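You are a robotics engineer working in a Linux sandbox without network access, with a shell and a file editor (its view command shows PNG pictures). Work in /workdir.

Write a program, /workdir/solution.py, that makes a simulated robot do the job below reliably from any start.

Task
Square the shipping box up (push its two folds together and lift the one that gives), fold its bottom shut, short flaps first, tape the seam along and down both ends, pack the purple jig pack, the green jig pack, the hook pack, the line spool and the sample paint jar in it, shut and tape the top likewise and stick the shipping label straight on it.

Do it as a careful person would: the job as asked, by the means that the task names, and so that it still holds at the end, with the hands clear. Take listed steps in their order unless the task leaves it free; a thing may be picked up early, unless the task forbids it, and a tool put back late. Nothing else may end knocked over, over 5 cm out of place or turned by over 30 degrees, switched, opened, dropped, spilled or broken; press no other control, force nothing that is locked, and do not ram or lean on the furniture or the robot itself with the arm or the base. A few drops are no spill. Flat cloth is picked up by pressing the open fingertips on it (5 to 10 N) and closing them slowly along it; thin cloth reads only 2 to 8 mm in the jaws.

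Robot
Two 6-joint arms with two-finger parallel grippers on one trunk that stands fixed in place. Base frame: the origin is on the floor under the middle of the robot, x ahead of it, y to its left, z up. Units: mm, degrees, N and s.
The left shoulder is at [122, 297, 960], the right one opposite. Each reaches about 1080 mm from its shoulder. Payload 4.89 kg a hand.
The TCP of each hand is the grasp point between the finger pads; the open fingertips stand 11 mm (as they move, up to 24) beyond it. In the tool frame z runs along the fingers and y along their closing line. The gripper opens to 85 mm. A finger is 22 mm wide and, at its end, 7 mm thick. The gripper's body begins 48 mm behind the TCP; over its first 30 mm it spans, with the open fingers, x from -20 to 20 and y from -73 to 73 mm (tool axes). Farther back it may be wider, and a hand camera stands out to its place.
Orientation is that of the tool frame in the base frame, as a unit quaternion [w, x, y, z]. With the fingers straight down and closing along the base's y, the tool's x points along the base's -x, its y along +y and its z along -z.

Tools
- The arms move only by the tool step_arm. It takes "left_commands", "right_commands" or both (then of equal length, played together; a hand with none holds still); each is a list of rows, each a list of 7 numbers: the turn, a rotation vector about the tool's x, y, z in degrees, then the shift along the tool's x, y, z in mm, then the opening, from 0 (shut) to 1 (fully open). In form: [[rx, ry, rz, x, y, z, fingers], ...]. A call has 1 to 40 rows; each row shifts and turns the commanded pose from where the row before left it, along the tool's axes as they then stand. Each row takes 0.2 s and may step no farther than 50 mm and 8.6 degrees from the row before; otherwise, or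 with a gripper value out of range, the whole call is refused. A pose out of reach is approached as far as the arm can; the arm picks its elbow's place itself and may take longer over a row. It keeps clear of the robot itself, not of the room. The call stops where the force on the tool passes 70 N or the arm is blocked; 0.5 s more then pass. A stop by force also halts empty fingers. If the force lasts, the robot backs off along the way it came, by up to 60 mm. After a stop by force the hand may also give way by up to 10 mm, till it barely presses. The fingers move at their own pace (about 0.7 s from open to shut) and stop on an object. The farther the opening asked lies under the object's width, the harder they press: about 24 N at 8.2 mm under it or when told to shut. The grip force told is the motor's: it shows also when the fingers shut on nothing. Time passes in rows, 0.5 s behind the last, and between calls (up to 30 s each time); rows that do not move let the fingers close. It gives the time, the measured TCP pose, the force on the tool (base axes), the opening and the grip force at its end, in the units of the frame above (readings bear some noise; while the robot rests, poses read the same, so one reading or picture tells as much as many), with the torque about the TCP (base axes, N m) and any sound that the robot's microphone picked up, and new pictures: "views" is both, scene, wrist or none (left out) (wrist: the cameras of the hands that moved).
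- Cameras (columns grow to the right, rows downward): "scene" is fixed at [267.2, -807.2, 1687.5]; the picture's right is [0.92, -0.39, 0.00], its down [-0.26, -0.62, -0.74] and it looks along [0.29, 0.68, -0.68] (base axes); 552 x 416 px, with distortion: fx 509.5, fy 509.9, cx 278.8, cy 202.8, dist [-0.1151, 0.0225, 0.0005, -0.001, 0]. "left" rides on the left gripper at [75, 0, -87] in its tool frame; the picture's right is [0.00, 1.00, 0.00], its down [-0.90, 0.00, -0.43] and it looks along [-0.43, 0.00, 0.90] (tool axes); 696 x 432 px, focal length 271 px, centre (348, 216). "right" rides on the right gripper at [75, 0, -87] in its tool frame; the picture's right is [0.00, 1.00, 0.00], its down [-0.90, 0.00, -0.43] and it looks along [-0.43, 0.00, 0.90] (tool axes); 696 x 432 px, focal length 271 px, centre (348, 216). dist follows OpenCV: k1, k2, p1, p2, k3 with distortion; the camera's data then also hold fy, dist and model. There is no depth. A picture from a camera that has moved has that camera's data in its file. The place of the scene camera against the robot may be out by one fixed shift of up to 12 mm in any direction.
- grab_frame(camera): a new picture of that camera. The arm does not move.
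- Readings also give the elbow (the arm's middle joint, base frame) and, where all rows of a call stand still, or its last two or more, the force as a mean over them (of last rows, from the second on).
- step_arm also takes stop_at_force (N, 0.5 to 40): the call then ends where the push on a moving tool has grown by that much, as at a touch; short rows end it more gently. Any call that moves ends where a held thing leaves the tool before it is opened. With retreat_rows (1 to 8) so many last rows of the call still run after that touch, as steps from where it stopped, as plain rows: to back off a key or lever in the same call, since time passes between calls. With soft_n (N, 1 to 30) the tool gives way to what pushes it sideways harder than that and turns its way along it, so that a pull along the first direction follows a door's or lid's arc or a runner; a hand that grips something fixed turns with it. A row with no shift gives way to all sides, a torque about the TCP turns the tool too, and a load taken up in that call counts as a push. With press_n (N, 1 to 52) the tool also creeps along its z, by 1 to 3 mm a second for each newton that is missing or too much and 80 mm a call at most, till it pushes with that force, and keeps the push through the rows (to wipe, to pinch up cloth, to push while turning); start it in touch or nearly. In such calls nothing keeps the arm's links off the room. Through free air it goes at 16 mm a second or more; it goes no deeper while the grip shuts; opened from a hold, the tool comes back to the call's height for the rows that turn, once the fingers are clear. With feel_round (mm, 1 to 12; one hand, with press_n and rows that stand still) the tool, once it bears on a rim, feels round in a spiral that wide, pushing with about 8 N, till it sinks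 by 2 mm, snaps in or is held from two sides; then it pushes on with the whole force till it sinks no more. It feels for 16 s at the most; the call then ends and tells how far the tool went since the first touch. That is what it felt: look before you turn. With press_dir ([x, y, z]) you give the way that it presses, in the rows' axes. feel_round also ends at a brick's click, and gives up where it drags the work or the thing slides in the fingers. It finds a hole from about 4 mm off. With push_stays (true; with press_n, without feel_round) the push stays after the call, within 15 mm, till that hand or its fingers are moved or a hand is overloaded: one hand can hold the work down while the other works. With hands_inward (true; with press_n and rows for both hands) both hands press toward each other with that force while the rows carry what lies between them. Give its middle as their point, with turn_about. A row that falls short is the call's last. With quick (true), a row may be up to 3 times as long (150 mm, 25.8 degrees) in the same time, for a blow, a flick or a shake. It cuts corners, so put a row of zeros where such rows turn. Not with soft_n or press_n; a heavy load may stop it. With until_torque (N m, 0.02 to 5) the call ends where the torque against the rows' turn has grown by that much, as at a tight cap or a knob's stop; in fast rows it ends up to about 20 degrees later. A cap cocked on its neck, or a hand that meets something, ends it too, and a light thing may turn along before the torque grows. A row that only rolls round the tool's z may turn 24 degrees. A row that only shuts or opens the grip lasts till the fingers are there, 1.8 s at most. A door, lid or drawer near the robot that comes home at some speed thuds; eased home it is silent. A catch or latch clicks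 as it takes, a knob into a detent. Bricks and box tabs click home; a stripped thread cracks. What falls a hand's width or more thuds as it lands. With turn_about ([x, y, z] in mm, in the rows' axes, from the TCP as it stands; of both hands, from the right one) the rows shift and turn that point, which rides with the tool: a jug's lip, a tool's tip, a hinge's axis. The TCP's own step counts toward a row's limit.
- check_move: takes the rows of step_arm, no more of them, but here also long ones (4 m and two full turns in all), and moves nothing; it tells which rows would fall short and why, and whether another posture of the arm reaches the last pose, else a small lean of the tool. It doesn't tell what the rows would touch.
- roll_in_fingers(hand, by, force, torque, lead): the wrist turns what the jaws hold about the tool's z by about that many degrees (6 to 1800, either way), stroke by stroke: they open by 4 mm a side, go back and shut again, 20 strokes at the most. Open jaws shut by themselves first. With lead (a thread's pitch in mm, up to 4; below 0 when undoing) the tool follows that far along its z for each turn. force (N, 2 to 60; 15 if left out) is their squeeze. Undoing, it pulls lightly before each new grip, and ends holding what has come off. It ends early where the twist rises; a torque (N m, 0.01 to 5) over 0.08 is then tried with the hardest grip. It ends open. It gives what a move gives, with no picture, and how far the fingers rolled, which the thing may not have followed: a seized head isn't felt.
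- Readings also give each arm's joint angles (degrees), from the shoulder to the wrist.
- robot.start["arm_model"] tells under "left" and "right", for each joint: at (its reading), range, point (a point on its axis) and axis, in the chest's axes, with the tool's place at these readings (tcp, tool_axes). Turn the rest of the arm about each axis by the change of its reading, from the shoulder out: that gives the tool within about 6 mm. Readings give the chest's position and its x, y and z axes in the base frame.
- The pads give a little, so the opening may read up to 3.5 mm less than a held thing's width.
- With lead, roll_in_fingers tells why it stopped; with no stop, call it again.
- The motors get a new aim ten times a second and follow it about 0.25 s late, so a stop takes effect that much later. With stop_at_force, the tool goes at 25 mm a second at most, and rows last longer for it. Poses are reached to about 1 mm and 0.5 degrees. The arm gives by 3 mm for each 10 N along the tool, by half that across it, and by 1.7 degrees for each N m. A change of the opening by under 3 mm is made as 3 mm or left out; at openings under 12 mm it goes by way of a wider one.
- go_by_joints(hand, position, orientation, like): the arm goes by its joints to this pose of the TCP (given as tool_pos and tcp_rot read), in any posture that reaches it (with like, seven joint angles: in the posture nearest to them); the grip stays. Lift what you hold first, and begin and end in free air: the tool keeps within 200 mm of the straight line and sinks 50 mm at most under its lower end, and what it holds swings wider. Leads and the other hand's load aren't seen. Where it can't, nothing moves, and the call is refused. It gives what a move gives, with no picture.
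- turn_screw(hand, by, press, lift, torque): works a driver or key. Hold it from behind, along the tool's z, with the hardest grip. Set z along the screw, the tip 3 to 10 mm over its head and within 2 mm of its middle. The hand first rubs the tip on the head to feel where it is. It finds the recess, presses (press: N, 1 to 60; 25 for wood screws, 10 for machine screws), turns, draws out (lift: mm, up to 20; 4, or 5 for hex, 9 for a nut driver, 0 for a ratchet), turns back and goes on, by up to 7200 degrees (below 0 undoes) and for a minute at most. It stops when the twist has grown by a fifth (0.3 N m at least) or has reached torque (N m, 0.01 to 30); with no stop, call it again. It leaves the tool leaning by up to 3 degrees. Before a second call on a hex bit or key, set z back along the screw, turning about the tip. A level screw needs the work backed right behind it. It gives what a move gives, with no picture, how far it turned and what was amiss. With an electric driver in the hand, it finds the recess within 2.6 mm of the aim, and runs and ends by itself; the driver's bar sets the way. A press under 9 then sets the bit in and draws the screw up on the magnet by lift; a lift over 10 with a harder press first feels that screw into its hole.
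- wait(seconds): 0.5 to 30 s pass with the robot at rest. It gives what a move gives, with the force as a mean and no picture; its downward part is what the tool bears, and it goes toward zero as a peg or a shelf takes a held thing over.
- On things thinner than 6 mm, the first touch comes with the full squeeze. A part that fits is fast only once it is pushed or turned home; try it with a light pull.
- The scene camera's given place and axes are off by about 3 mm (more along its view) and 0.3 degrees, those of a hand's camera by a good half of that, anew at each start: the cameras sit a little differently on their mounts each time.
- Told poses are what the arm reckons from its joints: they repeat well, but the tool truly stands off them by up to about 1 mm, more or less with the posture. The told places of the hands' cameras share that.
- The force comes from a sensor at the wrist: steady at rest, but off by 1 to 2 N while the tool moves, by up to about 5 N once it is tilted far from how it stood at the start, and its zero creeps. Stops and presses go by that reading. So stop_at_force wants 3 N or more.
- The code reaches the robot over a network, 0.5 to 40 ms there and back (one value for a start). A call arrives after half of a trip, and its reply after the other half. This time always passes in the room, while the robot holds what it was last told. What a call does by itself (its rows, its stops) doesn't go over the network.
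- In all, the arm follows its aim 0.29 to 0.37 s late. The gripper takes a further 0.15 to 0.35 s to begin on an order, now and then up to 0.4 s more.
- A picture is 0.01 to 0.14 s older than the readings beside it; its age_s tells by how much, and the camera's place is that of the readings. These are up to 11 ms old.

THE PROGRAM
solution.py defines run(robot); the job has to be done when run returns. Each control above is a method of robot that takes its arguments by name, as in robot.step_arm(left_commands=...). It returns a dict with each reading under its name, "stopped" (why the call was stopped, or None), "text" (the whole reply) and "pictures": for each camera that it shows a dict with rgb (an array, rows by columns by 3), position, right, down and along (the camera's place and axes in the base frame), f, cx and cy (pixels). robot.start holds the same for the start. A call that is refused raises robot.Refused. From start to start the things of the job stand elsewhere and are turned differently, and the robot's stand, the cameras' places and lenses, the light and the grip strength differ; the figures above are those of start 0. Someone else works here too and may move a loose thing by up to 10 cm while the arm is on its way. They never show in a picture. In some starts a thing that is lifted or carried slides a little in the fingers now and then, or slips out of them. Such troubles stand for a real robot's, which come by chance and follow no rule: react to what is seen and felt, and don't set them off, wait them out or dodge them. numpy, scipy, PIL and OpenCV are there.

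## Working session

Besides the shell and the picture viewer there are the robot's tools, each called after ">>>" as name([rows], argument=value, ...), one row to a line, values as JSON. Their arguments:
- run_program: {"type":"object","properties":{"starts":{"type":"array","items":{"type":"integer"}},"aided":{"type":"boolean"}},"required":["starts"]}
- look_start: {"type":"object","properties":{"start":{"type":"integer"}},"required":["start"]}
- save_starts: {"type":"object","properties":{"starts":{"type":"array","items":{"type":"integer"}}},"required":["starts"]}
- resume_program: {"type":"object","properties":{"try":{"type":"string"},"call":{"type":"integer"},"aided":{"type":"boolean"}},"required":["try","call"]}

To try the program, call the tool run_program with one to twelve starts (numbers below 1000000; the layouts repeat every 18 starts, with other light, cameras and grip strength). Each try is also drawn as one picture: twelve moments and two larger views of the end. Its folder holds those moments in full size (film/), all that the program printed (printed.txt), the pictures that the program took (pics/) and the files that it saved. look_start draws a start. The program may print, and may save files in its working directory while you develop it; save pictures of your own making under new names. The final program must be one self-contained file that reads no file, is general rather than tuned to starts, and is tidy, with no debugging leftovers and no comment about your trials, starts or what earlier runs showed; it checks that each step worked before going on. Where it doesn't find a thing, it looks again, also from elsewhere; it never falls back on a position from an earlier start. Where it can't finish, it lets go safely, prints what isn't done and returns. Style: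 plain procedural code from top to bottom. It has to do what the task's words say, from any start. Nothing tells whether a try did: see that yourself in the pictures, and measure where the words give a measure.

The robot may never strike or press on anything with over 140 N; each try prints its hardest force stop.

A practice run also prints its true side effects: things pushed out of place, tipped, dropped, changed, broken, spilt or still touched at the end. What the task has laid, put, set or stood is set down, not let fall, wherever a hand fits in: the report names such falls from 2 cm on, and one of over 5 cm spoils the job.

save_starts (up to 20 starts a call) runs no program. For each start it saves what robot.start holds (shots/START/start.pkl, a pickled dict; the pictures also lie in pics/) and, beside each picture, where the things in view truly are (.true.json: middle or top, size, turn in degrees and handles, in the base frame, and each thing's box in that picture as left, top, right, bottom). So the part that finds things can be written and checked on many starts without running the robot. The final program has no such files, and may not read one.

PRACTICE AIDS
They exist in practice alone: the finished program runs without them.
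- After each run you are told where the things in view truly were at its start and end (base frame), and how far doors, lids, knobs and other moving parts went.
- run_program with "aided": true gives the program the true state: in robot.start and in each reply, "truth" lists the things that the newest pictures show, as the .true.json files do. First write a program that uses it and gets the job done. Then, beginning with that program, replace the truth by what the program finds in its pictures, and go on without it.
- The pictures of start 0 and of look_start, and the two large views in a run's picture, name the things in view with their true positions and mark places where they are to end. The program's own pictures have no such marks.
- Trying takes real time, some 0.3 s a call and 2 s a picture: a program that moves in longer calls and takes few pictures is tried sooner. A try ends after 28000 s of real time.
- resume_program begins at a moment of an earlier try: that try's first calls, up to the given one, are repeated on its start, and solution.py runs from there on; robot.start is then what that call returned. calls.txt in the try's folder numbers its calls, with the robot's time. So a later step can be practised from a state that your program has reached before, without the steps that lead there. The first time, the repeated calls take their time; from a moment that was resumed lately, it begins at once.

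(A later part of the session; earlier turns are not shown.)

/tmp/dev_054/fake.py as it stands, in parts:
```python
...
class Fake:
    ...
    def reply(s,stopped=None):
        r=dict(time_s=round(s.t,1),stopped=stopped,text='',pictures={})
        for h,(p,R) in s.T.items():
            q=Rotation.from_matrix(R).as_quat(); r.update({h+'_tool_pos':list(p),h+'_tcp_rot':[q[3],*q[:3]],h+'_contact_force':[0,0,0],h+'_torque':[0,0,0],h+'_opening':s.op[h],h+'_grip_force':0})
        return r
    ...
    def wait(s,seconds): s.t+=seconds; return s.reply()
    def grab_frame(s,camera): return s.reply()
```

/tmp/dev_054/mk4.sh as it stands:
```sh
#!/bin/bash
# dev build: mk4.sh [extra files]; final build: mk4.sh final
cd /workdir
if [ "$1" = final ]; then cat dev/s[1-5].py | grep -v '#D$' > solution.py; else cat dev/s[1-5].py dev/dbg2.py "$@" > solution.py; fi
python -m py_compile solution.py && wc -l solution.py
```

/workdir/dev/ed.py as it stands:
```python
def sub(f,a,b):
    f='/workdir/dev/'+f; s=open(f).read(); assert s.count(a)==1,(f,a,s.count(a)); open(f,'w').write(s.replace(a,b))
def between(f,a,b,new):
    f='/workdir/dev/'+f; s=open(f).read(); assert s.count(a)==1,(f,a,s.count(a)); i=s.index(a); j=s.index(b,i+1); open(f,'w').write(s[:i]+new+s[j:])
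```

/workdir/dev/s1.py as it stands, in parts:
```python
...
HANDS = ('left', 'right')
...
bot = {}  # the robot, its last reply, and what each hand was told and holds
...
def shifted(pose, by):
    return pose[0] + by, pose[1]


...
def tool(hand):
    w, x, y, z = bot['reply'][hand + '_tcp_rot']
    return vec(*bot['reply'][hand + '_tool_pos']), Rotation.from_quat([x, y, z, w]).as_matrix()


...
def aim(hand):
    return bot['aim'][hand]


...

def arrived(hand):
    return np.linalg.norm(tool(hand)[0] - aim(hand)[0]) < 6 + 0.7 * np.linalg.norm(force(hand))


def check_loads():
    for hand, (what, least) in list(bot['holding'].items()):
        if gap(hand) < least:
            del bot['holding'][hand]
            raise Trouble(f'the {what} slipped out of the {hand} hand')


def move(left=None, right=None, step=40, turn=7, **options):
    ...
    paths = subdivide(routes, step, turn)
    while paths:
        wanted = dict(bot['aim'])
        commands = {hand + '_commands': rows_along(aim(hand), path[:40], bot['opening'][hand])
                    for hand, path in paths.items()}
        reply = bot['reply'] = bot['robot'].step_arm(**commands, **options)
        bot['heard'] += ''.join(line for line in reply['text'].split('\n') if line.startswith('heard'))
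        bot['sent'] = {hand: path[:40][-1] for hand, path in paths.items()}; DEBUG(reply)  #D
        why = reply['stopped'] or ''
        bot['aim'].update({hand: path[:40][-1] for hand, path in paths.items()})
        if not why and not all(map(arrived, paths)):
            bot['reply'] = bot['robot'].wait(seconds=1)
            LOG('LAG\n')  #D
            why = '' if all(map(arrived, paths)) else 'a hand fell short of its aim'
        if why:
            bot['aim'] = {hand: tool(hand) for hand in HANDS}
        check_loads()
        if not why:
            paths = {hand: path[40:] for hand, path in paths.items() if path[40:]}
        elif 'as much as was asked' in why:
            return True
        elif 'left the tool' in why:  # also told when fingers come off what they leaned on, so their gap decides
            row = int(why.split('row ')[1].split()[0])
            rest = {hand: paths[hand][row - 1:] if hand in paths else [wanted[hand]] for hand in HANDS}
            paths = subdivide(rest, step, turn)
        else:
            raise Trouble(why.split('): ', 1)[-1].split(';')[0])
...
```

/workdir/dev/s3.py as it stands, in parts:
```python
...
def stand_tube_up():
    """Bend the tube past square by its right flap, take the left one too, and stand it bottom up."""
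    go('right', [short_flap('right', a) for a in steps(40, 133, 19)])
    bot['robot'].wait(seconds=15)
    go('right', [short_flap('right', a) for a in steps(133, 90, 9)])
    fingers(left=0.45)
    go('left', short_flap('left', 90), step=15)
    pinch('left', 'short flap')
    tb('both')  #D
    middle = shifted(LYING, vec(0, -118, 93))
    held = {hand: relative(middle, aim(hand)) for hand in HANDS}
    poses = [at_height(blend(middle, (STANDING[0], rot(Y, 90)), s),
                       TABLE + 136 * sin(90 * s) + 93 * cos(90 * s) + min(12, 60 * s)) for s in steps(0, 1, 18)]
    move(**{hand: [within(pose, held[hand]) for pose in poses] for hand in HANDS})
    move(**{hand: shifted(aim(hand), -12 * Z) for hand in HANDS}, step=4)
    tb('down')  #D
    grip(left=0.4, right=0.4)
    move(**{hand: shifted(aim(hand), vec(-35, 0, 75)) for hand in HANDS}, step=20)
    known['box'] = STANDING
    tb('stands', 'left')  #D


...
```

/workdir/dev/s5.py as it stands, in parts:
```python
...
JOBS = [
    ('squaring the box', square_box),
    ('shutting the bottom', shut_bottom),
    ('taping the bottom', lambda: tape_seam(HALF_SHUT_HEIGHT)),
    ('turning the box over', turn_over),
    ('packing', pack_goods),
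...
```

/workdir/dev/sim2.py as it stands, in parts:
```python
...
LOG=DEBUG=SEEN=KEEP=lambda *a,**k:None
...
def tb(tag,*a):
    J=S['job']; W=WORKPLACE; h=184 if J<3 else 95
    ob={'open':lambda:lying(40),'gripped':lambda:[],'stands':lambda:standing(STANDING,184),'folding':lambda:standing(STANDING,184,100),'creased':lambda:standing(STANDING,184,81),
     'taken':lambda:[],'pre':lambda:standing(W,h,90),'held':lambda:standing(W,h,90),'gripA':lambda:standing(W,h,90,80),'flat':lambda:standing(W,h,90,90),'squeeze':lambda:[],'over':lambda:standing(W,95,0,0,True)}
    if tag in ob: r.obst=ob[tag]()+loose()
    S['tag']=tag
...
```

```bash
cd /workdir && cat runs/070_start568/trace.txt | cut -c1-330; echo; tail -12 runs/070_start552/trace.txt | cut -c1-330
```

```text
1.9 square_box:584 | [534,539,1027] d[-0.1,0.1,0.0] a0.0 F[0,0,0] T0.0 o85.2 g0 | [600,-220,1080] d[0.2,-0.1,0.1] a0.3 F[0,0,0] T0.1 o85.2 g0 
3.7 fingertips_at_folds:509 | [720,480,1060] d[-0.1,-0.4,-0.1] a0.3 F[0,0,0] T0.1 o85.2 g0 | [600,-221,1080] d[-0.5,-0.6,-0.2] a0.2 F[1,0,0] T0.1 o85.2 g0 
6.4 fingertips_at_folds:512 | [833,350,895] d[0.2,0.2,-0.1] a0.1 F[0,-1,0] T0.1 o0.0 g32 | [851,-61,859] d[-0.1,-0.4,-0.3] a0.3 F[1,0,0] T0.1 o0.0 g32 
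8.8 fingertips_at_folds:515 | [834,349,781] d[0.5,-0.1,0.4] a0.1 F[0,-1,0] T0.2 o0.0 g32 | [851,-61,783] d[-0.1,-0.4,-0.3] a0.2 F[0,0,1] T0.1 o0.0 g31 
10.2 fingertips_at_folds:516 | [833,370,781] d[-0.1,0.6,0.2] a0.3 F[0,-1,0] T0.2 o0.0 g32 | [851,-80,783] d[0.2,0.1,-0.1] a0.2 F[0,0,0] T0.1 o0.0 g32 
11.6 fingertips_at_folds:517 | [834,367,768] d[0.5,0.1,0.3] a0.1 F[0,-1,0] T0.1 o0.0 g32 | [851,-79,768] d[0.3,-0.5,0.0] a0.2 F[0,0,0] T0.1 o0.0 g31 
12.4 fingertips_at_folds:519 | [834,368,766] d[0.4,0.3,0.4] a0.3 F[0,-1,0] T0.1 o0.0 g32 | [851,-79,765] d[0.1,-0.6,0.0] a0.2 F[0,0,0] T0.1 o0.0 g31 
15.2 fingertips_at_folds:521 | [834,328,768] d[1.0,1.9,2.3] a0.2 F[-1,4,5] T0.2 o0.0 g33 | [851,-102,765] d[0.2,-0.4,-0.3] a0.2 F[0,-1,0] T0.1 o0.0 g31 
17.3 fingertips_at_folds:523 | [833,342,765] d[-0.1,-0.4,0.8] a0.3 F[0,-2,2] T0.0 o0.0 g32 | [851,-102,765] d[0.2,0.5,-0.5] a0.2 F[0,0,0] T0.1 o0.0 g31 
20.1 open_tube:539 | [834,336,766] d[0.3,13.2,1.7] a1.8 F[-2,31,3] T0.6 o0.0 g32 | [854,-100,765] d[2.5,-12.2,-0.1] a1.2 F[1,-30,2] T0.4 o0.0 g31 
21.9 open_tube:543 | [834,335,767] d[0.5,12.2,2.3] a1.6 F[-2,30,5] T0.6 o0.0 g32 | [854,-99,783] d[2.5,-10.8,-0.2] a1.2 F[1,-28,2] T0.4 o0.0 g31 
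23.7 open_tube:544 | [834,338,767] d[0.5,2.7,2.4] a0.3 F[-1,5,4] T0.2 o0.0 g32 | [852,-98,798] d[0.5,-1.2,-0.5] a0.2 F[1,-5,-1] T0.1 o0.0 g30 
27.6 open_tube:547 | [777,299,769] d[2.2,7.0,3.6] a0.9 F[2,17,6] T0.2 o0.0 g32 | [794,-91,884] d[1.8,-6.1,7.3] a0.6 F[2,-12,12] T0.3 o0.0 g31 
30.4 open_tube:550 | [776,303,763] d[1.4,1.2,0.6] a0.3 F[0,2,2] T0.1 o0.0 g33 | [792,-2,905] d[-0.3,0.2,-0.2] a0.2 F[1,1,1] T0.3 o0.0 g31 
32.9 open_tube:550 | [776,290,767] d[1.2,1.2,2.7] a0.2 F[-2,2,4] T0.1 o0.0 g32 | [792,-101,850] d[-0.3,0.6,-0.3] a0.2 F[0,3,0] T0.3 o0.0 g31 
34.5 open_tube:552 | [776,310,934] d[1.3,1.4,-0.1] a0.3 F[0,0,-1] T0.1 o0.0 g32 | [792,-101,850] d[-0.2,0.6,-0.5] a0.2 F[0,3,-1] T0.3 o0.0 g31 
38.2 take_short_flap:531 | [597,191,824] d[0.0,1.2,0.6] a0.2 F[0,-2,0] T0.3 o38.1 g0 | [792,-101,850] d[-0.4,0.5,-0.3] a0.3 F[0,3,0] T0.3 o0.0 g32 
39.8 take_short_flap:532 | [658,218,800] d[0.4,1.2,-0.4] a0.3 F[0,-2,0] T0.3 o38.1 g0 | [792,-101,850] d[-0.2,0.5,-0.4] a0.3 F[0,2,-1] T0.3 o0.0 g32 
41.2 take_short_flap:533 | [659,219,802] d[0.6,1.7,0.7] a0.2 F[0,-2,0] T0.4 o3.7 g35 | [792,-101,850] d[-0.3,0.4,-0.4] a0.2 F[0,2,0] T0.3 o0.0 g31 
43.8 open_tube:554 | [658,218,801] d[0.5,1.2,0.4] a0.2 F[-1,-2,0] T0.4 o3.7 g35 | [582,-214,918] d[-0.5,0.8,0.3] a0.2 F[0,3,0] T0.3 o0.0 g32 
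48.4 take_short_flap:531 | [659,218,801] d[0.6,1.3,0.5] a0.3 F[-1,-2,0] T0.4 o3.7 g35 | [588,-26,801] d[-0.5,0.8,0.2] a0.2 F[-1,2,3] T0.5 o38.1 g0 
50.0 take_short_flap:532 | [658,218,801] d[0.5,1.3,0.5] a0.3 F[-1,-2,0] T0.4 o3.7 g35 | [658,-26,801] d[-0.2,0.4,-0.3] a0.2 F[-2,2,2] T0.4 o38.1 g0 
51.7 take_short_flap:533 | [658,219,802] d[0.5,1.5,0.6] a0.3 F[0,-2,0] T0.5 o3.7 g36 | [658,-27,800] d[-0.2,0.2,-0.4] a0.3 F[-2,1,2] T0.5 o3.7 g35 
52.9 open_tube:557 | [658,219,802] d[0.5,1.5,0.6] a0.3 F[0,-2,0] T0.3 o34.1 g0 | [658,-26,800] d[-0.2,0.4,-0.4] a0.3 F[-1,2,3] T0.5 o3.7 g35 
55.5 open_tube:558 | [598,287,868] d[0.5,0.6,0.3] a0.3 F[0,-2,0] T0.3 o34.1 g0 | [658,-26,800] d[-0.2,0.4,-0.5] a0.3 F[-1,2,2] T0.5 o3.7 g35 
59.9 stand_tube_up:563 | [598,287,868] d[0.1,0.9,0.3] a0.4 F[1,-2,0] T0.3 o34.1 g0 | [658,105,810] d[-0.3,1.3,1.4] a0.4 F[0,1,6] T0.3 o3.7 g35 
77.8 stand_tube_up:565 | [598,287,868] d[0.1,0.9,0.2] a0.4 F[0,-2,0] T0.3 o34.1 g0 | [658,43,834] d[0.0,0.6,0.9] a0.2 F[-2,2,4] T0.4 o3.7 g35 
79.5 stand_tube_up:567 | [659,287,833] d[0.8,1.4,0.3] a0.3 F[0,-1,0] T0.2 o38.1 g0 | [658,43,834] d[-0.2,0.7,0.9] a0.3 F[-2,2,3] T0.4 o3.7 g35 
80.9 stand_tube_up:568 | [659,288,833] d[0.9,1.5,0.3] a0.3 F[1,-1,1] T0.5 o3.7 g35 | [658,43,834] d[-0.2,0.6,0.9] a0.2 F[-1,2,2] T0.3 o3.7 g36 
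85.4 stand_tube_up:574 | [761,294,995] d[1.2,0.2,-0.3] a0.4 F[0,0,0] T0.2 o3.7 g35 | [760,50,995] d[-0.2,-0.1,-0.2] a0.5 F[0,0,-1] T0.3 o3.7 g35 
86.6 stand_tube_up:575 | [761,294,990] d[0.9,-0.2,6.8] a0.7 F[-1,-1,12] T0.4 o3.7 g36 | [760,49,988] d[0.1,-1.0,4.6] a0.6 F[1,-1,7] T0.3 o3.7 g36 
88.4 stand_tube_up:577 | [761,294,990] d[0.8,-0.1,6.9] a0.7 F[0,0,0] T0.0 o34.1 g0 | [760,49,988] d[0.0,-0.9,4.6] a0.8 F[0,0,0] T0.1 o34.1 g0 
91.2 back_off:306 | [761,294,990] d[0.0,0.0,0.0] a0.0 F[0,0,0] T0.0 o48.7 g0 | [760,49,988] d[0.0,0.0,0.0] a0.0 F[0,0,0] T0.1 o48.7 g0 
92.4 back_off:309 | [781,294,1020] d[-14.2,0.4,-31.3] a0.2 F[0,0,-1] T0.0 o48.7 g0 | [761,49,987] d[0.7,-0.1,-0.9] a0.1 F[0,0,0] T0.1 o48.7 g0 left hand out of reach, approached as far as the arm can: row 3 (row 3: joint 3 at its end (1 is at the shoulder); short by 11.0 mm and 0.0 degrees)
95.1 back_off:311 | [740,295,1060] d[0.0,0.5,-0.7] a0.1 F[0,0,0] T0.1 o48.7 g0 | [760,49,987] d[0.0,0.3,-0.1] a0.1 F[0,1,0] T0.1 o48.7 g0 
96.5 back_off:309 | [740,295,1060] d[0.0,0.4,-0.5] a0.1 F[0,0,0] T0.1 o48.7 g0 | [760,49,1053] d[0.0,0.3,-4.0] a0.8 F[0,0,0] T0.0 o48.7 g0 

51.3 take_short_flap:533 | [658,217,801] d[-0.3,0.0,0.5] a0.1 F[0,0,-2] T0.4 o3.6 g33 | [657,-28,800] d[-0.8,-0.7,-0.8] a0.4 F[0,-2,1] T0.1 o3.6 g32 
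52.5 open_tube:557 | [658,217,801] d[-0.3,0.0,0.5] a0.1 F[0,0,-2] T0.4 o34.1 g0 | [657,-27,800] d[-0.8,-0.5,-0.8] a0.3 F[0,-1,1] T0.2 o3.6 g32 
55.1 open_tube:558 | [596,286,868] d[-1.3,0.1,0.4] a0.2 F[0,1,-2] T0.3 o34.1 g0 | [657,-27,800] d[-0.8,-0.4,-0.7] a0.4 F[-1,-1,1] T0.2 o3.6 g33 
59.4 stand_tube_up:563 | [596,286,868] d[-1.1,0.0,0.4] a0.2 F[0,1,-2] T0.2 o34.1 g0 | [657,104,810] d[-0.6,0.4,1.4] a0.1 F[-1,-2,4] T0.2 o3.6 g32 
77.5 stand_tube_up:565 | [596,286,868] d[-1.1,0.1,0.4] a0.2 F[0,1,-1] T0.3 o34.1 g0 | [657,42,834] d[-0.9,0.5,0.7] a0.2 F[0,-2,2] T0.2 o3.6 g33 
79.1 stand_tube_up:567 | [658,286,833] d[-0.5,0.5,-0.1] a0.2 F[-1,0,-2] T0.3 o37.9 g0 | [657,42,834] d[-0.9,0.5,0.7] a0.3 F[0,-1,1] T0.2 o3.6 g33 
80.5 stand_tube_up:568 | [657,286,833] d[-0.6,0.5,0.0] a0.3 F[-1,0,-1] T0.3 o3.6 g32 | [657,42,834] d[-0.9,0.5,0.7] a0.3 F[0,-1,1] T0.5 o3.6 g33 
85.5 stand_tube_up:574 | [758,293,996] d[-1.7,-1.1,1.2] a0.2 F[-2,2,1] T0.2 o3.6 g32 | [758,49,996] d[-1.5,-0.6,1.5] a0.3 F[0,-2,-1] T0.1 o3.6 g33 
86.7 stand_tube_up:575 | [758,293,988] d[-1.9,-1.3,5.0] a0.1 F[-3,1,10] T0.3 o3.6 g32 | [759,49,988] d[-1.0,-1.0,5.3] a0.5 F[2,-3,6] T0.4 o3.6 g32 
89.3 stand_tube_up:577 | [759,293,987] d[-1.4,-0.7,4.0] a0.1 F[-2,0,1] T0.3 o34.1 g0 | [760,49,988] d[-0.4,-1.0,4.5] a0.3 F[0,0,0] T0.0 o34.1 g0 
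90.9 stand_tube_up:578 | [724,293,1058] d[-0.7,-1.1,0.0] a0.2 F[-1,0,1] T0.3 o34.1 g0 | [724,49,1058] d[-0.5,-0.7,-0.2] a0.3 F[0,0,0] T0.1 o34.1 g0 
94.2 run:1251 | [598,499,1080] d[-1.5,-1.3,0.3] a0.3 F[0,0,0] T0.1 o34.1 g0 | [599,-221,1080] d[-0.7,-1.1,0.5] a0.3 F[0,0,0] T0.0 o34.1 g0 
```

```bash
cd /workdir && grep -l LAG runs/*/log.txt; grep -h "  !" runs/*/log.txt runs/*/printed.txt 2>/dev/null | sed 's/[-0-9.]\+/N/g' | cut -c1-150 | sort | uniq -c | sort -rn | head -30; cat runs/069_start560/log.txt | cut -c1-200
```

```text
runs/069_start555/log.txt
runs/069_start560/log.txt
runs/069_start568/log.txt
runs/070_start568/log.txt
     96   !N stopped in row N (left hand): the held thing left the tool
     49   ! hardest press of base, trunk or arm so far: N N
     10   ! stopped in row N (left hand): the held thing left the tool; the commanded pose is now the measured one
      6   !N stopped in row N (right hand): the held thing left the tool
      5   ! left joints allow a turn about the tool's z of: [N, N]
      4   !N left hand out of reach, approached as far as the arm can: row N (row N: joint N at its end (N is at the shoulder); short by N mm and N degrees)
      4   ! stopped in row N (right hand): the held thing left the tool; the commanded pose is now the measured one
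      3 N   !N stopped in row N (right hand): the held thing left the tool
      3   !N stopped in row N (right hand): the held thing left the tool / THUD
      3   !N right hand out of reach, approached as far as the arm can: row N (row N: the arm would meet the other arm; short by N mm and N degrees)
      3   ! hardest press of base, trunk or arm so far: N N / stopped in row N (left hand): the force on the tool changed by as much as was asked; the command
      2   !N stopped in row N (right hand): the arm was blocked (arm near the robot's body)
      2   !N right hand out of reach, approached as far as the arm can: row N (row N: the arm would meet the robot's body; short by N mm and N degrees)
      2   ! stopped in row N (left hand): the force on the tool changed by as much as was asked; the commanded pose now lies on the row's line, as far along a
      1 N@N N@N N@N N@N N@N N@N N@N N@N   !N stopped in row N (right hand): the held thing left the tool / THUD
      1 N N N N N   !N stopped in row N (right hand): the held thing left the tool
      1   !N stopped in row N (left hand): the held thing left the tool / THUD
      1   ! stopped in row N (right hand): the force on the tool changed by as much as was asked; the commanded pose now lies on the row's line, as far along 
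      1   ! right hand out of reach, approached as far as the arm can: row N (row N: joint N at its end (N is at the shoulder); short by N mm and N degrees)
      1   ! left joints allow a turn about the tool's z of: [N, N] / right joints allow a turn about the tool's z of: [N, N] / stops so far: N / stopped in ro
      1   ! left joints allow a turn about the tool's z of: [N, N] / right joints allow a turn about the tool's z of: [N, N]
      1   ! left hand out of reach, approached as far as the arm can: row N (row N: joint N at its end (N is at the shoulder); short by N mm and N degrees)
== 0 t=0.0 
[ipping box 0.56 [779. 242.] 0]
slid t=16 l[-2,3,2]o0 r[0,-1,0]o0 
seated t=18 l[0,0,0]o0 r[0,1,0]o0 
squeezed t=21 l[-3,33,2]o0 r[1,-31,4]o0 
lifted t=25 l[-1,5,2]o0 r[0,-5,-1]o0 
open t=31 l[2,2,3]o0 r[0,0,-1]o0 
open t=34 l[0,2,3]o0 r[0,1,-1]o0 
gripped t=53 l[-5,1,4]o4 r[-2,2,3]o4 
both t=83 l[-3,2,4]o4 r[-4,-1,7]o4 
down t=89 l[2,0,-2]o4 r[0,-1,0]o4 
stands t=92 l[2,0,-1]o34 r[0,0,0]o34 
== 1 t=91.6 
folding t=95 l[2,1,1]o0 r[0,0,0]o0 
creased t=112 l[1,0,1]o0 r[0,0,0]o0 
[box inside 0.58 [761. 169.] -90]
taken t=122 l[1,-1,0]o4 r[0,0,0]o0 
[box inside 0.59 [740. 128.] -11]
held t=135 l[1,0,2]o85 r[0,0,0]o0 
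gripA t=143 l[0,0,2]o85 r[-1,2,3]o4 
A t=146 l[0,-1,1]o85 r[-2,1,6]o4 
B t=156 l[-2,3,6]o46 r[0,-2,5]o4 
9.4@0.0 14.1@3.9 17.6@6.1 flat t=165 l[-3,2,17]o48 r[-1,1,2]o8 
== 2 t=167.1 
[d tape gun 0.70 [ 963. -190.] -8]
[d tape gun 0.50 [ 958. -189.] -8]
seat 1.00
[box inside 0.56 [743. 119.] -13]
seat 0.98
2.9@0.0 5.2@6.0 7.9@10.0 rips 1 [ 3. -0. -2.]
7.1@0.0 9.8@4.2 rips 2 [ 4. -1. -2.]
12.1@0.0 9.2@-2.0 rips 2 [ 1. -0. 10.]
  !218.5 stopped in row 2 (left hand): the held thing left the tool
14.6@0.0 19.7@2.2 brace t=227 l[0,0,21]o46 r[0,1,8]o24 
11.6@0.0 8.6@-1.8 rips 7 [ 0. -0.  5.]
2.9@0.0 3.0@5.1 3.2@10.1 2.8@14.9 2.9@20.1 3.1@25.2 seat 0.96
[d tape gun 0.50 [ 961. -187.] -7]
Trying again, as the right hand found nothing to press on.
[d tape gun 0.70 [ 965. -188.] -7]
[d tape gun 0.50 [ 960. -187.] -7]
seat 1.00
[box inside 0.38 [739. 115.] -13]
seat 0.98
3.1@0.0 5.9@6.0 7.9@9.0 rips 2 [ 4. -0. -1.]
7.7@0.0 rips 1 [ 2. -0. 14.]
13.3@0.0 10.8@-2.6 7.6@-4.0 rips 0 [ 1. -1.  6.]
9.0@0.0 rips 0 [ 1. -1.  6.]
9.0@0.0 10.6@1.5 rips 0 [ 0. -1.  7.]
seat 0.94
[d tape gun 0.50 [ 960. -187.] -7]
Trying again, as the tape did not take.
[d tape gun 0.70 [ 964. -188.] -7]
[d tape gun 0.48 [ 960. -187.] -7]
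seat 1.00
[box inside 0.40 [737. 116.] -12]
seat 0.98
4.4@0.0 7.9@5.2 rips 2 [ 4. -0. -1.]
7.0@0.0 rips 1 [ 2.  0. 14.]
13.4@0.0 9.0@-2.7 rips 0 [1. 0. 7.]
11.0@0.0 rips 0 [1. 1. 7.]
10.4@0.0 rips 0 [ 0. -0.  8.]
seat 0.95
[d tape gun 0.51 [ 959. -187.] -7]
Trying again, as the tape did not take.
[d tape gun 0.70 [ 963. -189.] -7]
[d tape gun 0.48 [ 959. -187.] -7]
seat 1.00
[box inside 0.39 [737. 116.] -13]
seat 0.98
4.0@0.0 7.1@5.7 rips 1 [ 4. -0. -1.]
6.6@0.0 9.7@4.9 rips 2 [ 4. -0. -1.]
7.8@0.0 rips 1 [ 2. -0. 14.]
14.5@0.0 9.0@-3.2 rips 0 [ 1. -1.  7.]
10.8@0.0 rips 0 [ 1. -0.  7.]
10.4@0.0 rips 0 [ 1. -0.  8.]
seat 0.96
[d tape gun 0.49 [ 958. -186.] -7]
Stopped, as the tape did not take. Not done: taping the bottom, turning the box over, packing, shutting the top, taping the top, labelling.
stopped t=640 l[2,1,21]o46 r[-2,1,0]o51 
LAG
The hands could not be drawn back, as a hand fell short of its aim.
```

```bash
cd /workdir && sed -n 70,112p runs/069_start560/calls.txt | tr '\n' ';'; ls runs/069_start560 runs/069_start560/film runs/069_start560/pics | head -90 | tr '\n' ' '; cat dev/r4.py
```

```text
70 181.1 s grab_frame;71 182.9 s step_arm;72 185.4 s step_arm;73 187.6 s step_arm;74 187.6 s grab_frame;75 189.2 s step_arm;76 189.2 s grab_frame;77 189.3 s grab_frame;78 196.8 s step_arm;79 196.9 s grab_frame;80 198.4 s step_arm;81 199.5 s step_arm;82 200.6 s step_arm;83 203.1 s step_arm;84 205.4 s step_arm;85 207.1 s step_arm;86 208.2 s step_arm;87 210.7 s step_arm;88 213.2 s step_arm;89 214.5 s step_arm;90 215.4 s step_arm;91 216.9 s step_arm;92 218.5 s step_arm;93 219.4 s step_arm;94 224.3 s step_arm;95 225.8 s step_arm;96 226.7 s step_arm;97 227.6 s step_arm;98 228.5 s step_arm;99 237.2 s step_arm;100 239.7 s step_arm;101 244.8 s step_arm;102 246.1 s step_arm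;103 247.2 s step_arm;104 248.3 s step_arm;105 249.4 s step_arm;106 250.5 s step_arm;107 251.6 s step_arm;108 255.8 s step_arm;109 261.4 s step_arm;110 261.4 s grab_frame;111 263.3 s step_arm;112 265.0 s step_arm;runs/069_start560: calls.txt film film.png log.txt pics printed.txt seen_01_ngbox.jpg seen_02_inside.jpg seen_03_inside.jpg seen_04_pegun.jpg seen_05_pegun.jpg seen_06_inside.jpg seen_07_pegun.jpg seen_08_pegun.jpg seen_09_pegun.jpg seen_10_inside.jpg seen_11_pegun.jpg seen_12_pegun.jpg seen_13_pegun.jpg seen_14_inside.jpg seen_15_pegun.jpg seen_16_pegun.jpg seen_17_pegun.jpg seen_18_inside.jpg seen_19_pegun.jpg solution.py  runs/069_start560/film: 00_0s.png 01_25s.png 02_52s.png 03_89s.png 04_122s.png 05_156s.png 06_208s.png 07_265s.png 08_329s.png 09_411s.png 10_513s.png 11_646s.png  runs/069_start560/pics: 000_left.json 000_left.png 000_right.json 000_right.png 000_scene.json 000_scene.png 003_left.json 003_left.png 006_left.json 006_left.png 059_left.json 059_left.png 068_left.json 068_left.png 089_right.json 089_right.png 092_right.json 092_right.png 096_right.json 096_right.png 098_right.json 098_right.png 099_left.json 099_left.png 102_right.json 102_right.png 137_right.json 137_right.png 143_right.json 143_right.png 148_right.json 148_right.png 150_right.json 150_right.png 154_right.json 154_right.png 157_right.json 157_right.png 158_left.json 158_left.png 160_right.json 160_right.png 189_right.json 189_right.png 195_right.json 195_right.png 199_right.json FIRST=4
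def SETUP(): known['box']=WORKPLACE
```

```bash
cd /workdir && grep -B1 -A1 LAG runs/069_start555/log.txt | cut -c1-250; python - <<'E'
exec(open('dev/ed.py').read())
between('s1.py',"def arrived(hand):","def check_loads","")
sub('s1.py',"""        why = reply['stopped'] or ''
        bot['aim'].update({hand: path[:40][-1] for hand, path in paths.items()})
        if not why and not all(map(arrived, paths)):
            bot['reply'] = bot['robot'].wait(seconds=1)
            LOG('LAG\\n')  #D
            why = '' if all(map(arrived, paths)) else 'a hand fell short of its aim'
        if why:
            bot['aim'] = {hand: tool(hand) for hand in HANDS}
        check_loads()
""","""        why = reply['stopped'] or ('a pose is out of reach' if 'out of reach' in reply['text'] else '')
        if why:
            bot['aim'] = {hand: tool(hand) for hand in HANDS}
        else:
            bot['aim'].update({hand: path[:40][-1] for hand, path in paths.items()})
        check_loads()
""")
sub('s3.py',"shifted(aim(hand), -12 * Z) for hand in HANDS}, step=4)","shifted(aim(hand), -10 * Z) for hand in HANDS}, step=4)")
E
cat > dev/x2.py <<'E'
JOBS[3:]=[]
_press=press
def press(hand,way,newtons,free,stiffness):
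    if hand=='right' and way[0]>0.5:
        bot['robot'].grab_frame(camera='scene'); bot['robot'].grab_frame(camera='right'); tb('near','scene'); tb('near','right')
        try: return _press(hand,way,newtons,free,stiffness)
        except Trouble:
            tb('failed','scene'); tb('failed','right'); tb('failed','left'); raise SystemExit
    return _press(hand,way,newtons,free,stiffness)
E
dev/mk4.sh dev/x2.py; grep -n "fell short\|out of reach" dev/sim2.py dev/fake.py
```

```text
seat 0.40
LAG
Trying again, as a hand fell short of its aim.
LAG
[d tape gun 0.70 [ 969. -176.] -5]
1324 solution.py
```

>>> run_program(starts=[560,578], aided=true)

```text
start 560: the program ran to its end; ended at 250 s after 119 calls; force stops 0; side effects: wo carton back bottom is still touched; wo gun is still touched; picture: runs/071_start560/film.png
truly, at the start (base frame, mm): shipping box middle [774.0, 240.0, 742.0], turned -90.0 degrees; jig pack middle [678.0, 467.0, 754.0], turned 28.0 degrees; shipping box inside top [734.0, 240.0, 833.0], turned -90.0 degrees; jig pack middle [813.0, 642.0, 754.0], turned 81.0 degrees; hook pack middle [719.0, -104.0, 752.0], turned 116.0 degrees; line spool middle [735.0, -250.0, 752.0], turned -3.0 degrees; sample paint jar middle [702.0, 561.0, 767.0], turned -33.0 degrees; shipping label middle [830.0, 459.0, 815.0], turned -102.0 degrees; shipping box back bottom flap middle [683.0, 60.0, 752.0], turned to 0.0 degrees (shut 90.0, open 0.0); shipping box back wall middle [774.0, 60.0, 752.0], turned to 178.0 degrees (shut 90.0, open 0.0); shipping box left bottom flap middle [687.0, 270.0, 749.0], turned to 0.0 degrees (shut 90.0, open 0.0); label feeder middle [848.0, 455.0, 777.0], turned -102.0 degrees; shipping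 box front bottom flap middle [683.0, 240.0, 742.0], turned to 0.0 degrees (shut 90.0, open 0.0); shipping box left wall middle [774.0, 270.0, 749.0], turned to 2.0 degrees (shut 90.0, open 0.0); shipping box back top flap middle [865.0, 60.0, 752.0], turned to 0.0 degrees (shut 90.0, open 0.0); shipping box left top flap middle [861.0, 270.0, 749.0], turned to 0.0 degrees (shut 90.0, open 0.0)
truly, at the end (base frame, mm): shipping box middle [719.0, 35.0, 876.0], turned -12.0 degrees; jig pack middle [678.0, 467.0, 754.0], turned 28.0 degrees; shipping box inside top [738.0, 125.0, 916.0], turned -12.0 degrees; jig pack middle [813.0, 642.0, 754.0], turned 81.0 degrees; hook pack middle [716.0, -125.0, 752.0], turned 114.0 degrees; line spool middle [735.0, -250.0, 752.0], turned -3.0 degrees; sample paint jar middle [702.0, 561.0, 767.0], turned -33.0 degrees; shipping label middle [830.0, 459.0, 815.0], turned -102.0 degrees; shipping box back bottom flap middle [754.0, 169.0, 922.0], turned to 90.3 degrees (shut 90.0, open 0.0); shipping box back wall middle [764.0, 213.0, 876.0], turned to 92.1 degrees (shut 90.0, open 0.0); red tape gun middle [548.0, 164.0, 1038.0], turned -14.0 degrees; shipping box left bottom flap middle [666.0, 139.0, 918.0], turned to 90.0 degrees (shut 90.0, open 0.0); shipping box right bottom flap middle [816.0, 110.0, 918.0], turned to 90.0 degrees (shut 90.0, open 0.0); shipping box front bottom flap middle [728.0, 80.0, 922.0], turned to 90.2 degrees (shut 90.0, open 0.0); shipping box left wall middle [622.0, 150.0, 876.0], turned to 87.9 degrees (shut 90.0, open 0.0); shipping box back top flap middle [764.0, 213.0, 785.0], turned to 0.0 degrees (shut 90.0, open 0.0)
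truly, parts that move: shipping box back bottom flap turns from 90 (shut) to 0 (open) degrees: 0 at the start, 0 to 90.3 on the way, 90.3 at the end; shipping box back wall turns from 90 (shut) to 0 (open) degrees: 178 at the start, 45.8 to 178 on the way, 92.1 at the end; shipping box left bottom flap turns from 90 (shut) to 0 (open) degrees: 0 at the start, -1.1 to 133.4 on the way, 90 at the end; shipping box front bottom flap turns from 90 (shut) to 0 (open) degrees: 0 at the start, -1.4 to 90.3 on the way, 90.2 at the end; shipping box left wall turns from 90 (shut) to 0 (open) degrees: 2 at the start, 2 to 134.2 on the way, 87.9 at the end; shipping box back top flap turns from 90 (shut) to 0 (open) degrees: 0 at the start, -0.3 to 0.2 on the way, 0 at the end; shipping box left top flap turns from 90 (shut) to 0 (open) degrees: 0 at the start, 0 to 0 on the way, -0 at the end; shipping box front top flap turns from 90 (shut) to 0 (open) degrees: 0 at the start, 0 to 1.6 on the way, 1.6 at the end

start 578: the program ran to its end; ended at 294 s after 134 calls; force stops 0; side effects: none; picture: runs/071_start578/film.png
truly, at the start (base frame, mm): shipping box middle [774.0, 240.0, 742.0], turned -90.0 degrees; jig pack middle [678.0, 467.0, 754.0], turned 28.0 degrees; shipping box inside top [734.0, 240.0, 833.0], turned -90.0 degrees; jig pack middle [813.0, 642.0, 754.0], turned 81.0 degrees; hook pack middle [719.0, -104.0, 752.0], turned 116.0 degrees; line spool middle [735.0, -250.0, 752.0], turned -3.0 degrees; sample paint jar middle [702.0, 561.0, 767.0], turned -33.0 degrees; shipping label middle [830.0, 459.0, 815.0], turned -102.0 degrees; shipping box back bottom flap middle [683.0, 60.0, 752.0], turned to 0.0 degrees (shut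 90.0, open 0.0); shipping box right bottom flap middle [687.0, 30.0, 745.0], turned to -0.0 degrees (shut 90.0, open 0.0); shipping box back wall middle [774.0, 60.0, 752.0], turned to 178.0 degrees (shut 90.0, open 0.0); shipping box front bottom flap middle [683.0, 240.0, 742.0], turned to 0.0 degrees (shut 90.0, open 0.0); shipping box back top flap middle [865.0, 60.0, 752.0], turned to 0.0 degrees (shut 90.0, open 0.0); shipping box left bottom flap middle [687.0, 270.0, 749.0], turned to 0.0 degrees (shut 90.0, open 0.0)
truly, at the end (base frame, mm): shipping box middle [722.0, 35.0, 876.0], turned -11.0 degrees; jig pack middle [678.0, 467.0, 754.0], turned 28.0 degrees; shipping box inside top [740.0, 125.0, 916.0], turned -11.0 degrees; jig pack middle [813.0, 642.0, 754.0], turned 81.0 degrees; hook pack middle [717.0, -125.0, 752.0], turned 114.0 degrees; line spool middle [735.0, -250.0, 752.0], turned -3.0 degrees; sample paint jar middle [702.0, 561.0, 767.0], turned -33.0 degrees; shipping label middle [830.0, 459.0, 815.0], turned -102.0 degrees; shipping box front bottom flap middle [731.0, 80.0, 922.0], turned to 90.2 degrees (shut 90.0, open 0.0); shipping box back wall middle [763.0, 214.0, 876.0], turned to 92.1 degrees (shut 90.0, open 0.0); label feeder middle [848.0, 455.0, 777.0], turned -102.0 degrees; shipping box back bottom flap middle [755.0, 169.0, 922.0], turned to 90.2 degrees (shut 90.0, open 0.0); shipping box left bottom flap middle [668.0, 137.0, 918.0], turned to 90.0 degrees (shut 90.0, open 0.0); shipping box left wall middle [623.0, 148.0, 876.0], turned to 87.9 degrees (shut 90.0, open 0.0); shipping box front top flap middle [722.0, 36.0, 785.0], turned to 1.1 degrees (shut 90.0, open 0.0); shipping box right bottom flap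 middle [818.0, 112.0, 918.0], turned to 90.0 degrees (shut 90.0, open 0.0)
truly, parts that move: shipping box back bottom flap turns from 90 (shut) to 0 (open) degrees: 0 at the start, -0.2 to 90.3 on the way, 90.2 at the end; shipping box right bottom flap turns from 90 (shut) to 0 (open) degrees: -0 at the start, -0.3 to 133.4 on the way, 90 at the end; shipping box back wall turns from 90 (shut) to 0 (open) degrees: 178 at the start, 47.1 to 178 on the way, 92.1 at the end; shipping box front bottom flap turns from 90 (shut) to 0 (open) degrees: 0 at the start, -1.5 to 90.3 on the way, 90.2 at the end; shipping box back top flap turns from 90 (shut) to 0 (open) degrees: 0 at the start, -0.8 to 0.2 on the way, -0.1 at the end; shipping box left bottom flap turns from 90 (shut) to 0 (open) degrees: 0 at the start, -0.3 to 134.6 on the way, 90 at the end; shipping box left wall turns from 90 (shut) to 0 (open) degrees: 2 at the start, 2 to 132.9 on the way, 87.9 at the end; shipping box left top flap turns from 90 (shut) to 0 (open) degrees: 0 at the start, 0 to 0 on the way, 0 at the end
294s The box is packed, taped and labelled.
```

```bash
cd /workdir && tail -32 runs/071_start560/trace.txt | cut -c1-260; tail -14 runs/071_start560/log.txt | cut -c1-250; ls runs/071_start560/pics | tail -16; echo; grep -n "lay\|roll_tape\|brace" runs/071_start578/trace.txt | tail -22| cut -c1-220
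```

```text
181.6 take_gun:746 | [703,137,944] d[0.2,-0.7,8.1] a0.4 F[-3,2,19] T0.2 o47.6 g5 | [905,-200,866] d[-1.0,-0.9,0.1] a0.3 F[-1,0,1] T0.1 o50.8 g0 
183.6 take_gun:752 | [703,137,944] d[0.3,-0.7,8.1] a0.4 F[-3,2,19] T0.2 o47.6 g5 | [901,-197,812] d[-0.5,-0.6,0.5] a0.2 F[-1,0,1] T0.1 o50.8 g0 
186.1 take_gun:753 | [703,137,944] d[0.3,-0.7,8.1] a0.4 F[-3,1,18] T0.2 o47.6 g5 | [901,-197,767] d[-0.7,-0.7,0.6] a0.2 F[-1,0,1] T0.1 o50.8 g0 
187.8 take_gun:755 | [703,137,944] d[0.3,-0.7,8.1] a0.4 F[-3,1,19] T0.2 o47.6 g4 | [901,-197,767] d[-0.7,-0.4,1.1] a0.3 F[0,-1,4] T0.2 o24.0 g22 
189.4 take_gun:758 | [703,137,944] d[0.3,-0.7,8.1] a0.4 F[-4,2,18] T0.2 o47.6 g4 | [900,-198,826] d[-1.0,-1.0,0.0] a0.1 F[-1,0,-4] T0.3 o24.0 g22 
197.0 roll_tape:807 | [703,137,944] d[0.3,-0.7,8.1] a0.4 F[-4,2,19] T0.2 o47.6 g5 | [883,94,1064] d[-1.1,-1.8,1.5] a0.0 F[0,1,-4] T0.2 o24.0 g22 
198.6 lay:794 | [703,137,944] d[0.3,-0.7,8.1] a0.4 F[-3,1,18] T0.2 o47.6 g4 | [866,98,1064] d[0.1,-1.6,1.5] a0.7 F[3,0,-5] T0.4 o24.0 g23 
199.7 lay:795 | [703,137,944] d[0.3,-0.7,8.0] a0.4 F[-4,2,19] T0.2 o47.6 g4 | [861,99,1064] d[1.3,-1.9,1.7] a1.0 F[4,0,-6] T0.5 o24.0 g22 
200.8 lay:795 | [703,137,944] d[0.3,-0.7,8.0] a0.4 F[-4,2,19] T0.2 o47.6 g5 | [858,99,1064] d[2.6,-2.9,1.5] a2.0 F[8,0,-4] T1.1 o24.0 g22 
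203.3 lay:796 | [703,137,944] d[0.3,-0.7,8.1] a0.4 F[-4,2,19] T0.2 o47.6 g4 | [857,100,1113] d[1.5,-2.8,0.5] a1.4 F[4,0,-6] T0.7 o23.6 g22 heard: rip
205.6 lay:801 | [703,137,944] d[0.3,-0.7,8.1] a0.4 F[-3,2,19] T0.2 o47.6 g4 | [877,96,1064] d[-0.5,-1.3,0.9] a0.4 F[0,1,-4] T0.2 o23.6 g22 heard: snap
207.3 lay:794 | [703,136,944] d[0.3,-0.8,8.0] a0.4 F[-4,2,19] T0.2 o47.6 g4 | [858,100,1064] d[2.6,-2.7,1.1] a1.7 F[7,1,-6] T0.8 o23.6 g22 
208.4 lay:795 | [703,136,944] d[0.1,-0.9,8.0] a0.3 F[-4,1,19] T0.2 o47.6 g5 | [855,100,1064] d[3.6,-3.0,1.2] a2.7 F[10,0,-5] T1.2 o23.6 g22 
210.9 lay:796 | [702,136,944] d[-0.1,-0.9,8.0] a0.3 F[-4,1,19] T0.2 o47.6 g4 | [854,100,1114] d[2.6,-3.3,1.0] a1.7 F[4,0,-6] T0.8 o23.6 g22 heard: rip
213.4 roll_tape:813 | [702,136,944] d[-0.1,-0.9,8.0] a0.3 F[-4,1,18] T0.2 o47.6 g4 | [845,102,1137] d[1.3,-2.6,4.2] a1.6 F[4,0,0] T0.6 o23.6 g22 heard: rip
214.7 lay:794 | [702,136,944] d[-0.1,-0.9,8.1] a0.3 F[-3,1,18] T0.1 o47.6 g4 | [830,106,1138] d[-0.1,-2.2,7.5] a1.3 F[1,0,6] T0.3 o23.6 g23 
216.2 lay:796 | [702,136,944] d[-0.1,-0.9,8.1] a0.3 F[-3,1,18] T0.2 o47.6 g4 | [808,110,1138] d[0.2,-2.7,7.6] a1.3 F[1,1,6] T0.3 o23.6 g23 heard: rip
217.7 brace_box:833 | [702,137,980] d[-1.0,-0.0,-1.4] a0.4 F[0,0,1] T0.0 o44.4 g0 | [808,111,1138] d[0.2,-1.8,7.9] a1.2 F[0,1,-3] T0.1 o23.6 g22 stopped in row 2 (left hand): the held thing left the tool; the commanded pose is now the measured one
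218.6 brace_box:833 | [702,137,981] d[-0.3,-0.6,-0.0] a0.4 F[-1,1,1] T0.1 o44.4 g0 | [808,112,1138] d[-0.2,-1.0,7.4] a1.3 F[1,1,9] T0.4 o23.6 g22 
223.5 brace_box:834 | [744,210,956] d[0.5,0.3,0.3] a0.3 F[2,1,2] T0.4 o44.4 g0 | [808,111,1138] d[-0.2,-1.2,7.4] a1.2 F[1,1,9] T0.3 o23.6 g23 
225.0 brace_box:836 | [744,210,947] d[-0.0,0.1,6.4] a0.2 F[1,0,16] T0.5 o45.2 g2 | [808,111,1138] d[-0.5,-1.3,7.4] a1.3 F[1,1,8] T0.3 o23.6 g21 
225.9 brace_box:837 | [744,210,947] d[-0.0,0.1,8.6] a0.2 F[1,0,19] T0.6 o45.6 g2 | [807,111,1138] d[-0.6,-1.3,7.4] a1.3 F[1,1,8] T0.4 o23.6 g23 
226.8 lay:794 | [744,210,947] d[-0.0,0.1,8.6] a0.2 F[1,0,19] T0.6 o45.6 g2 | [807,111,1138] d[-0.6,-1.3,7.4] a1.3 F[1,1,8] T0.4 o23.6 g22 
227.7 lay:795 | [744,210,947] d[-0.0,0.2,8.6] a0.2 F[0,1,19] T0.6 o45.6 g3 | [808,111,1138] d[-0.4,-1.4,5.4] a1.3 F[0,1,5] T0.3 o23.6 g22 
236.4 lay:796 | [744,211,947] d[0.1,0.6,8.5] a0.2 F[1,1,19] T0.6 o46.0 g3 | [576,162,1109] d[-0.4,-0.9,2.4] a1.6 F[1,0,4] T0.8 o23.6 g22 heard: rip, rip, rip, rip, rip, rip
238.9 lay:796 | [744,211,947] d[0.2,0.6,8.5] a0.2 F[1,1,18] T0.6 o46.0 g3 | [524,172,1100] d[-0.4,-1.4,0.8] a1.5 F[0,1,2] T0.7 o23.6 g23 heard: rip
244.0 roll_tape:817 | [744,211,947] d[0.1,0.6,8.5] a0.2 F[1,1,19] T0.6 o46.0 g3 | [460,186,1052] d[-1.2,-0.7,2.2] a2.8 F[-1,2,7] T1.3 o24.8 g22 
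245.3 lay:794 | [744,211,947] d[-0.0,0.6,8.5] a0.2 F[0,1,19] T0.6 o46.0 g3 | [467,184,1044] d[-1.4,-1.1,2.2] a2.8 F[-2,2,8] T1.5 o26.0 g22 
246.6 lay:795 | [744,211,947] d[-0.0,0.6,8.5] a0.2 F[1,2,19] T0.6 o46.0 g3 | [473,183,1044] d[-1.3,-1.1,2.6] a2.6 F[-3,2,7] T1.4 o26.0 g22 
247.7 lay:795 | [744,211,947] d[-0.0,0.6,8.5] a0.2 F[1,1,19] T0.6 o46.0 g3 | [478,182,1044] d[-1.4,-1.2,2.9] a2.6 F[-2,2,7] T1.3 o26.0 g22 heard: rip
248.8 lay:795 | [744,211,947] d[-0.0,0.6,8.5] a0.2 F[1,1,19] T0.6 o46.0 g3 | [484,181,1044] d[-0.9,-1.1,2.5] a2.6 F[-3,2,7] T1.4 o26.0 g22 
249.9 lay:795 | [744,211,947] d[0.1,0.6,8.5] a0.2 F[0,1,19] T0.5 o46.0 g3 | [489,180,1045] d[-1.0,-0.8,3.3] a2.4 F[-3,2,7] T1.3 o26.0 g22 
seat 1.00
[box inside 0.55 [745. 123.] -12 err [ 7. -1.] -0.2]
seat 0.98
3.0@0.0 4.8@6.0 8.6@10.6 rips 1 [ 4. -1. -2.]
7.0@0.0 10.5@4.3 rips 2 [ 4. -1. -2.]
9.7@0.0 rips 2 [ 2. -0. 10.]
  !217.7 stopped in row 2 (left hand): the held thing left the tool
14.5@0.0 17.4@2.3 brace t=226 l[1,0,19]o46 r[1,1,8]o24 
12.1@0.0 9.3@-2.0 rips 7 [ 1. -0.  6.]
near t=245 l[0,1,19]o46 r[-2,2,8]o26 fw[719, 35, 876] bB:90 th:88 fB:90 in[738, 125, 916]y-12 lB:90 rB:90
near t=245 l[0,1,19]o46 r[-2,2,8]o26 fw[719, 35, 876] bB:90 th:88 fB:90 in[738, 125, 916]y-12 lB:90 rB:90
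2.5@0.0 2.8@5.5 2.3@10.7 2.5@16.4 2.5@21.9 failed t=250 l[0,1,19]o46 r[-3,2,7]o26 fw[719, 35, 876] bB:90 th:88 fB:90 in[738, 125, 916]y-12 lB:90 rB:90
failed t=250 l[0,1,19]o46 r[-3,2,7]o26 fw[719, 35, 876] bB:90 th:88 fB:90 in[738, 125, 916]y-12 lB:90 rB:90
failed t=250 l[0,1,19]o46 r[-3,2,7]o26 fw[719, 35, 876] bB:90 th:88 fB:90 in[738, 125, 916]y-12 lB:90 rB:90
110_right.json
110_right.png
136_scene.json
136_scene.png
137_right.json
137_right.png
138_scene.json
138_scene.png
139_right.json
139_right.png
144_scene.json
144_scene.png
145_right.json
145_right.png
146_left.json
146_left.png

72:201.6 lay:801 | [698,138,945] d[-0.6,0.0,10.7] a0.3 F[-3,2,18] T0.2 o47.6 g5 | [872,96,1065] d[-1.6,-2.1,2.1] a0.3 F[1,-1,-3] T0.3 o23.2 g25 heard: snap
73:203.1 lay:794 | [698,138,945] d[-0.6,0.0,10.7] a0.3 F[-3,2,18] T0.2 o47.6 g5 | [858,98,1064] d[1.4,-3.2,1.7] a1.8 F[8,-2,-3] T0.7 o23.2 g26 
74:204.0 lay:795 | [698,138,945] d[-0.6,0.0,10.7] a0.3 F[-4,2,19] T0.2 o47.6 g5 | [856,99,1065] d[2.5,-3.4,2.1] a2.8 F[12,-2,-4] T1.1 o23.2 g25 
75:206.5 lay:796 | [698,138,945] d[-1.0,-0.1,10.7] a0.3 F[-4,1,18] T0.2 o47.6 g5 | [855,99,1114] d[1.4,-3.3,1.5] a1.9 F[6,-2,-4] T0.8 o22.8 g26 heard: rip
76:209.0 roll_tape:813 | [698,138,945] d[-1.0,-0.1,10.7] a0.3 F[-4,2,18] T0.2 o47.6 g5 | [845,101,1137] d[-0.3,-3.0,4.7] a1.4 F[4,-2,2] T0.4 o22.8 g26 heard: rip
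77:210.3 lay:794 | [698,138,945] d[-1.0,-0.1,10.7] a0.3 F[-3,2,18] T0.2 o47.6 g5 | [831,104,1138] d[-0.7,-2.9,7.1] a1.2 F[2,-2,8] T0.3 o22.8 g26 
78:211.2 lay:795 | [698,138,945] d[-1.0,-0.1,10.7] a0.3 F[-4,1,18] T0.2 o47.6 g5 | [831,104,1138] d[-0.9,-2.5,5.4] a0.8 F[2,-1,5] T0.2 o22.8 g25 
79:212.9 lay:796 | [698,138,945] d[-1.0,-0.1,10.7] a0.3 F[-3,1,18] T0.2 o47.6 g5 | [804,109,1138] d[-0.9,-2.8,5.4] a0.9 F[2,-1,5] T0.2 o22.8 g26 heard: rip
80:214.6 brace_box:833 | [698,139,981] d[-0.9,0.6,1.4] a0.2 F[0,0,0] T0.0 o45.2 g0 | [804,110,1138] d[-1.0,-1.9,5.5] a0.9 F[2,-1,-1] T0.3 o22.8 g26 stopped in row 2 (left hand): the held thing left the tool; the commande
81:215.4 brace_box:833 | [698,138,979] d[-0.1,-0.4,-0.1] a0.2 F[0,0,0] T0.1 o45.2 g0 | [804,111,1138] d[-0.9,-1.0,5.5] a0.9 F[1,-1,7] T0.4 o22.8 g26 
82:220.3 brace_box:834 | [739,208,956] d[0.1,-0.4,0.6] a0.1 F[0,0,0] T0.1 o45.2 g0 | [804,111,1138] d[-0.3,-0.8,5.4] a0.7 F[1,-2,7] T0.4 o22.8 g25 
83:221.8 brace_box:836 | [738,208,947] d[-0.2,-0.3,6.4] a0.2 F[-1,0,15] T0.2 o46.0 g1 | [804,111,1138] d[-0.6,-0.8,5.3] a0.8 F[1,-1,6] T0.4 o22.8 g26 
84:222.8 brace_box:837 | [739,209,947] d[0.0,-0.1,8.6] a0.3 F[-2,0,20] T0.2 o46.4 g3 | [804,111,1138] d[-0.7,-0.7,5.3] a0.9 F[1,-1,6] T0.4 o22.8 g26 
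85:223.7 lay:794 | [739,209,947] d[0.0,0.0,8.6] a0.3 F[-2,0,20] T0.3 o46.4 g2 | [804,111,1138] d[-0.7,-0.7,5.3] a0.9 F[1,-1,6] T0.4 o22.8 g25 
86:232.4 lay:796 | [739,209,947] d[0.2,0.5,8.9] a0.2 F[-2,1,20] T0.2 o46.4 g3 | [572,158,1110] d[0.2,-0.6,3.0] a1.7 F[2,-2,4] T0.7 o22.8 g25 heard: rip, rip, rip, rip, rip, rip
87:234.8 lay:796 | [739,209,947] d[0.2,0.5,8.9] a0.2 F[-2,1,20] T0.3 o46.4 g3 | [520,168,1101] d[0.1,-0.9,1.8] a1.5 F[1,-2,2] T0.7 o22.8 g26 heard: rip
88:240.0 roll_tape:817 | [739,209,947] d[0.4,0.5,8.9] a0.1 F[-2,0,20] T0.2 o46.8 g3 | [457,181,1048] d[0.4,-0.5,-1.3] a0.4 F[0,-1,-4] T0.4 o22.8 g26 
89:241.3 lay:794 | [739,209,947] d[0.5,0.4,8.9] a0.1 F[-1,0,20] T0.2 o46.4 g3 | [461,181,1040] d[-3.4,1.1,-1.3] a1.4 F[-6,0,-3] T1.3 o22.4 g26 heard: rip
90:243.7 lay:796 | [739,209,947] d[0.5,0.4,8.9] a0.2 F[-1,0,19] T0.2 o46.4 g3 | [461,181,995] d[-3.3,1.0,-0.7] a1.2 F[-6,0,-3] T1.3 o22.8 g26 heard: rip
91:246.6 roll_tape:819 | [739,209,947] d[0.5,0.5,8.9] a0.2 F[-1,0,19] T0.2 o46.4 g3 | [530,167,1054] d[-3.8,0.4,1.3] a1.1 F[-8,1,0] T1.1 o22.8 g26 heard: snap
92:248.3 roll_tape:821 | [739,209,947] d[0.5,0.5,8.8] a0.2 F[-1,0,20] T0.2 o46.8 g3 | [493,174,1047] d[-1.2,-0.2,-1.0] a0.2 F[1,-2,-4] T0.4 o22.8 g26 
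93:251.9 roll_tape:822 | [739,209,947] d[0.6,0.5,8.8] a0.2 F[-2,1,20] T0.2 o46.8 g4 | [527,-57,1168] d[-0.3,0.1,-1.2] a0.4 F[0,-1,-4] T0.4 o22.8 g26 
```

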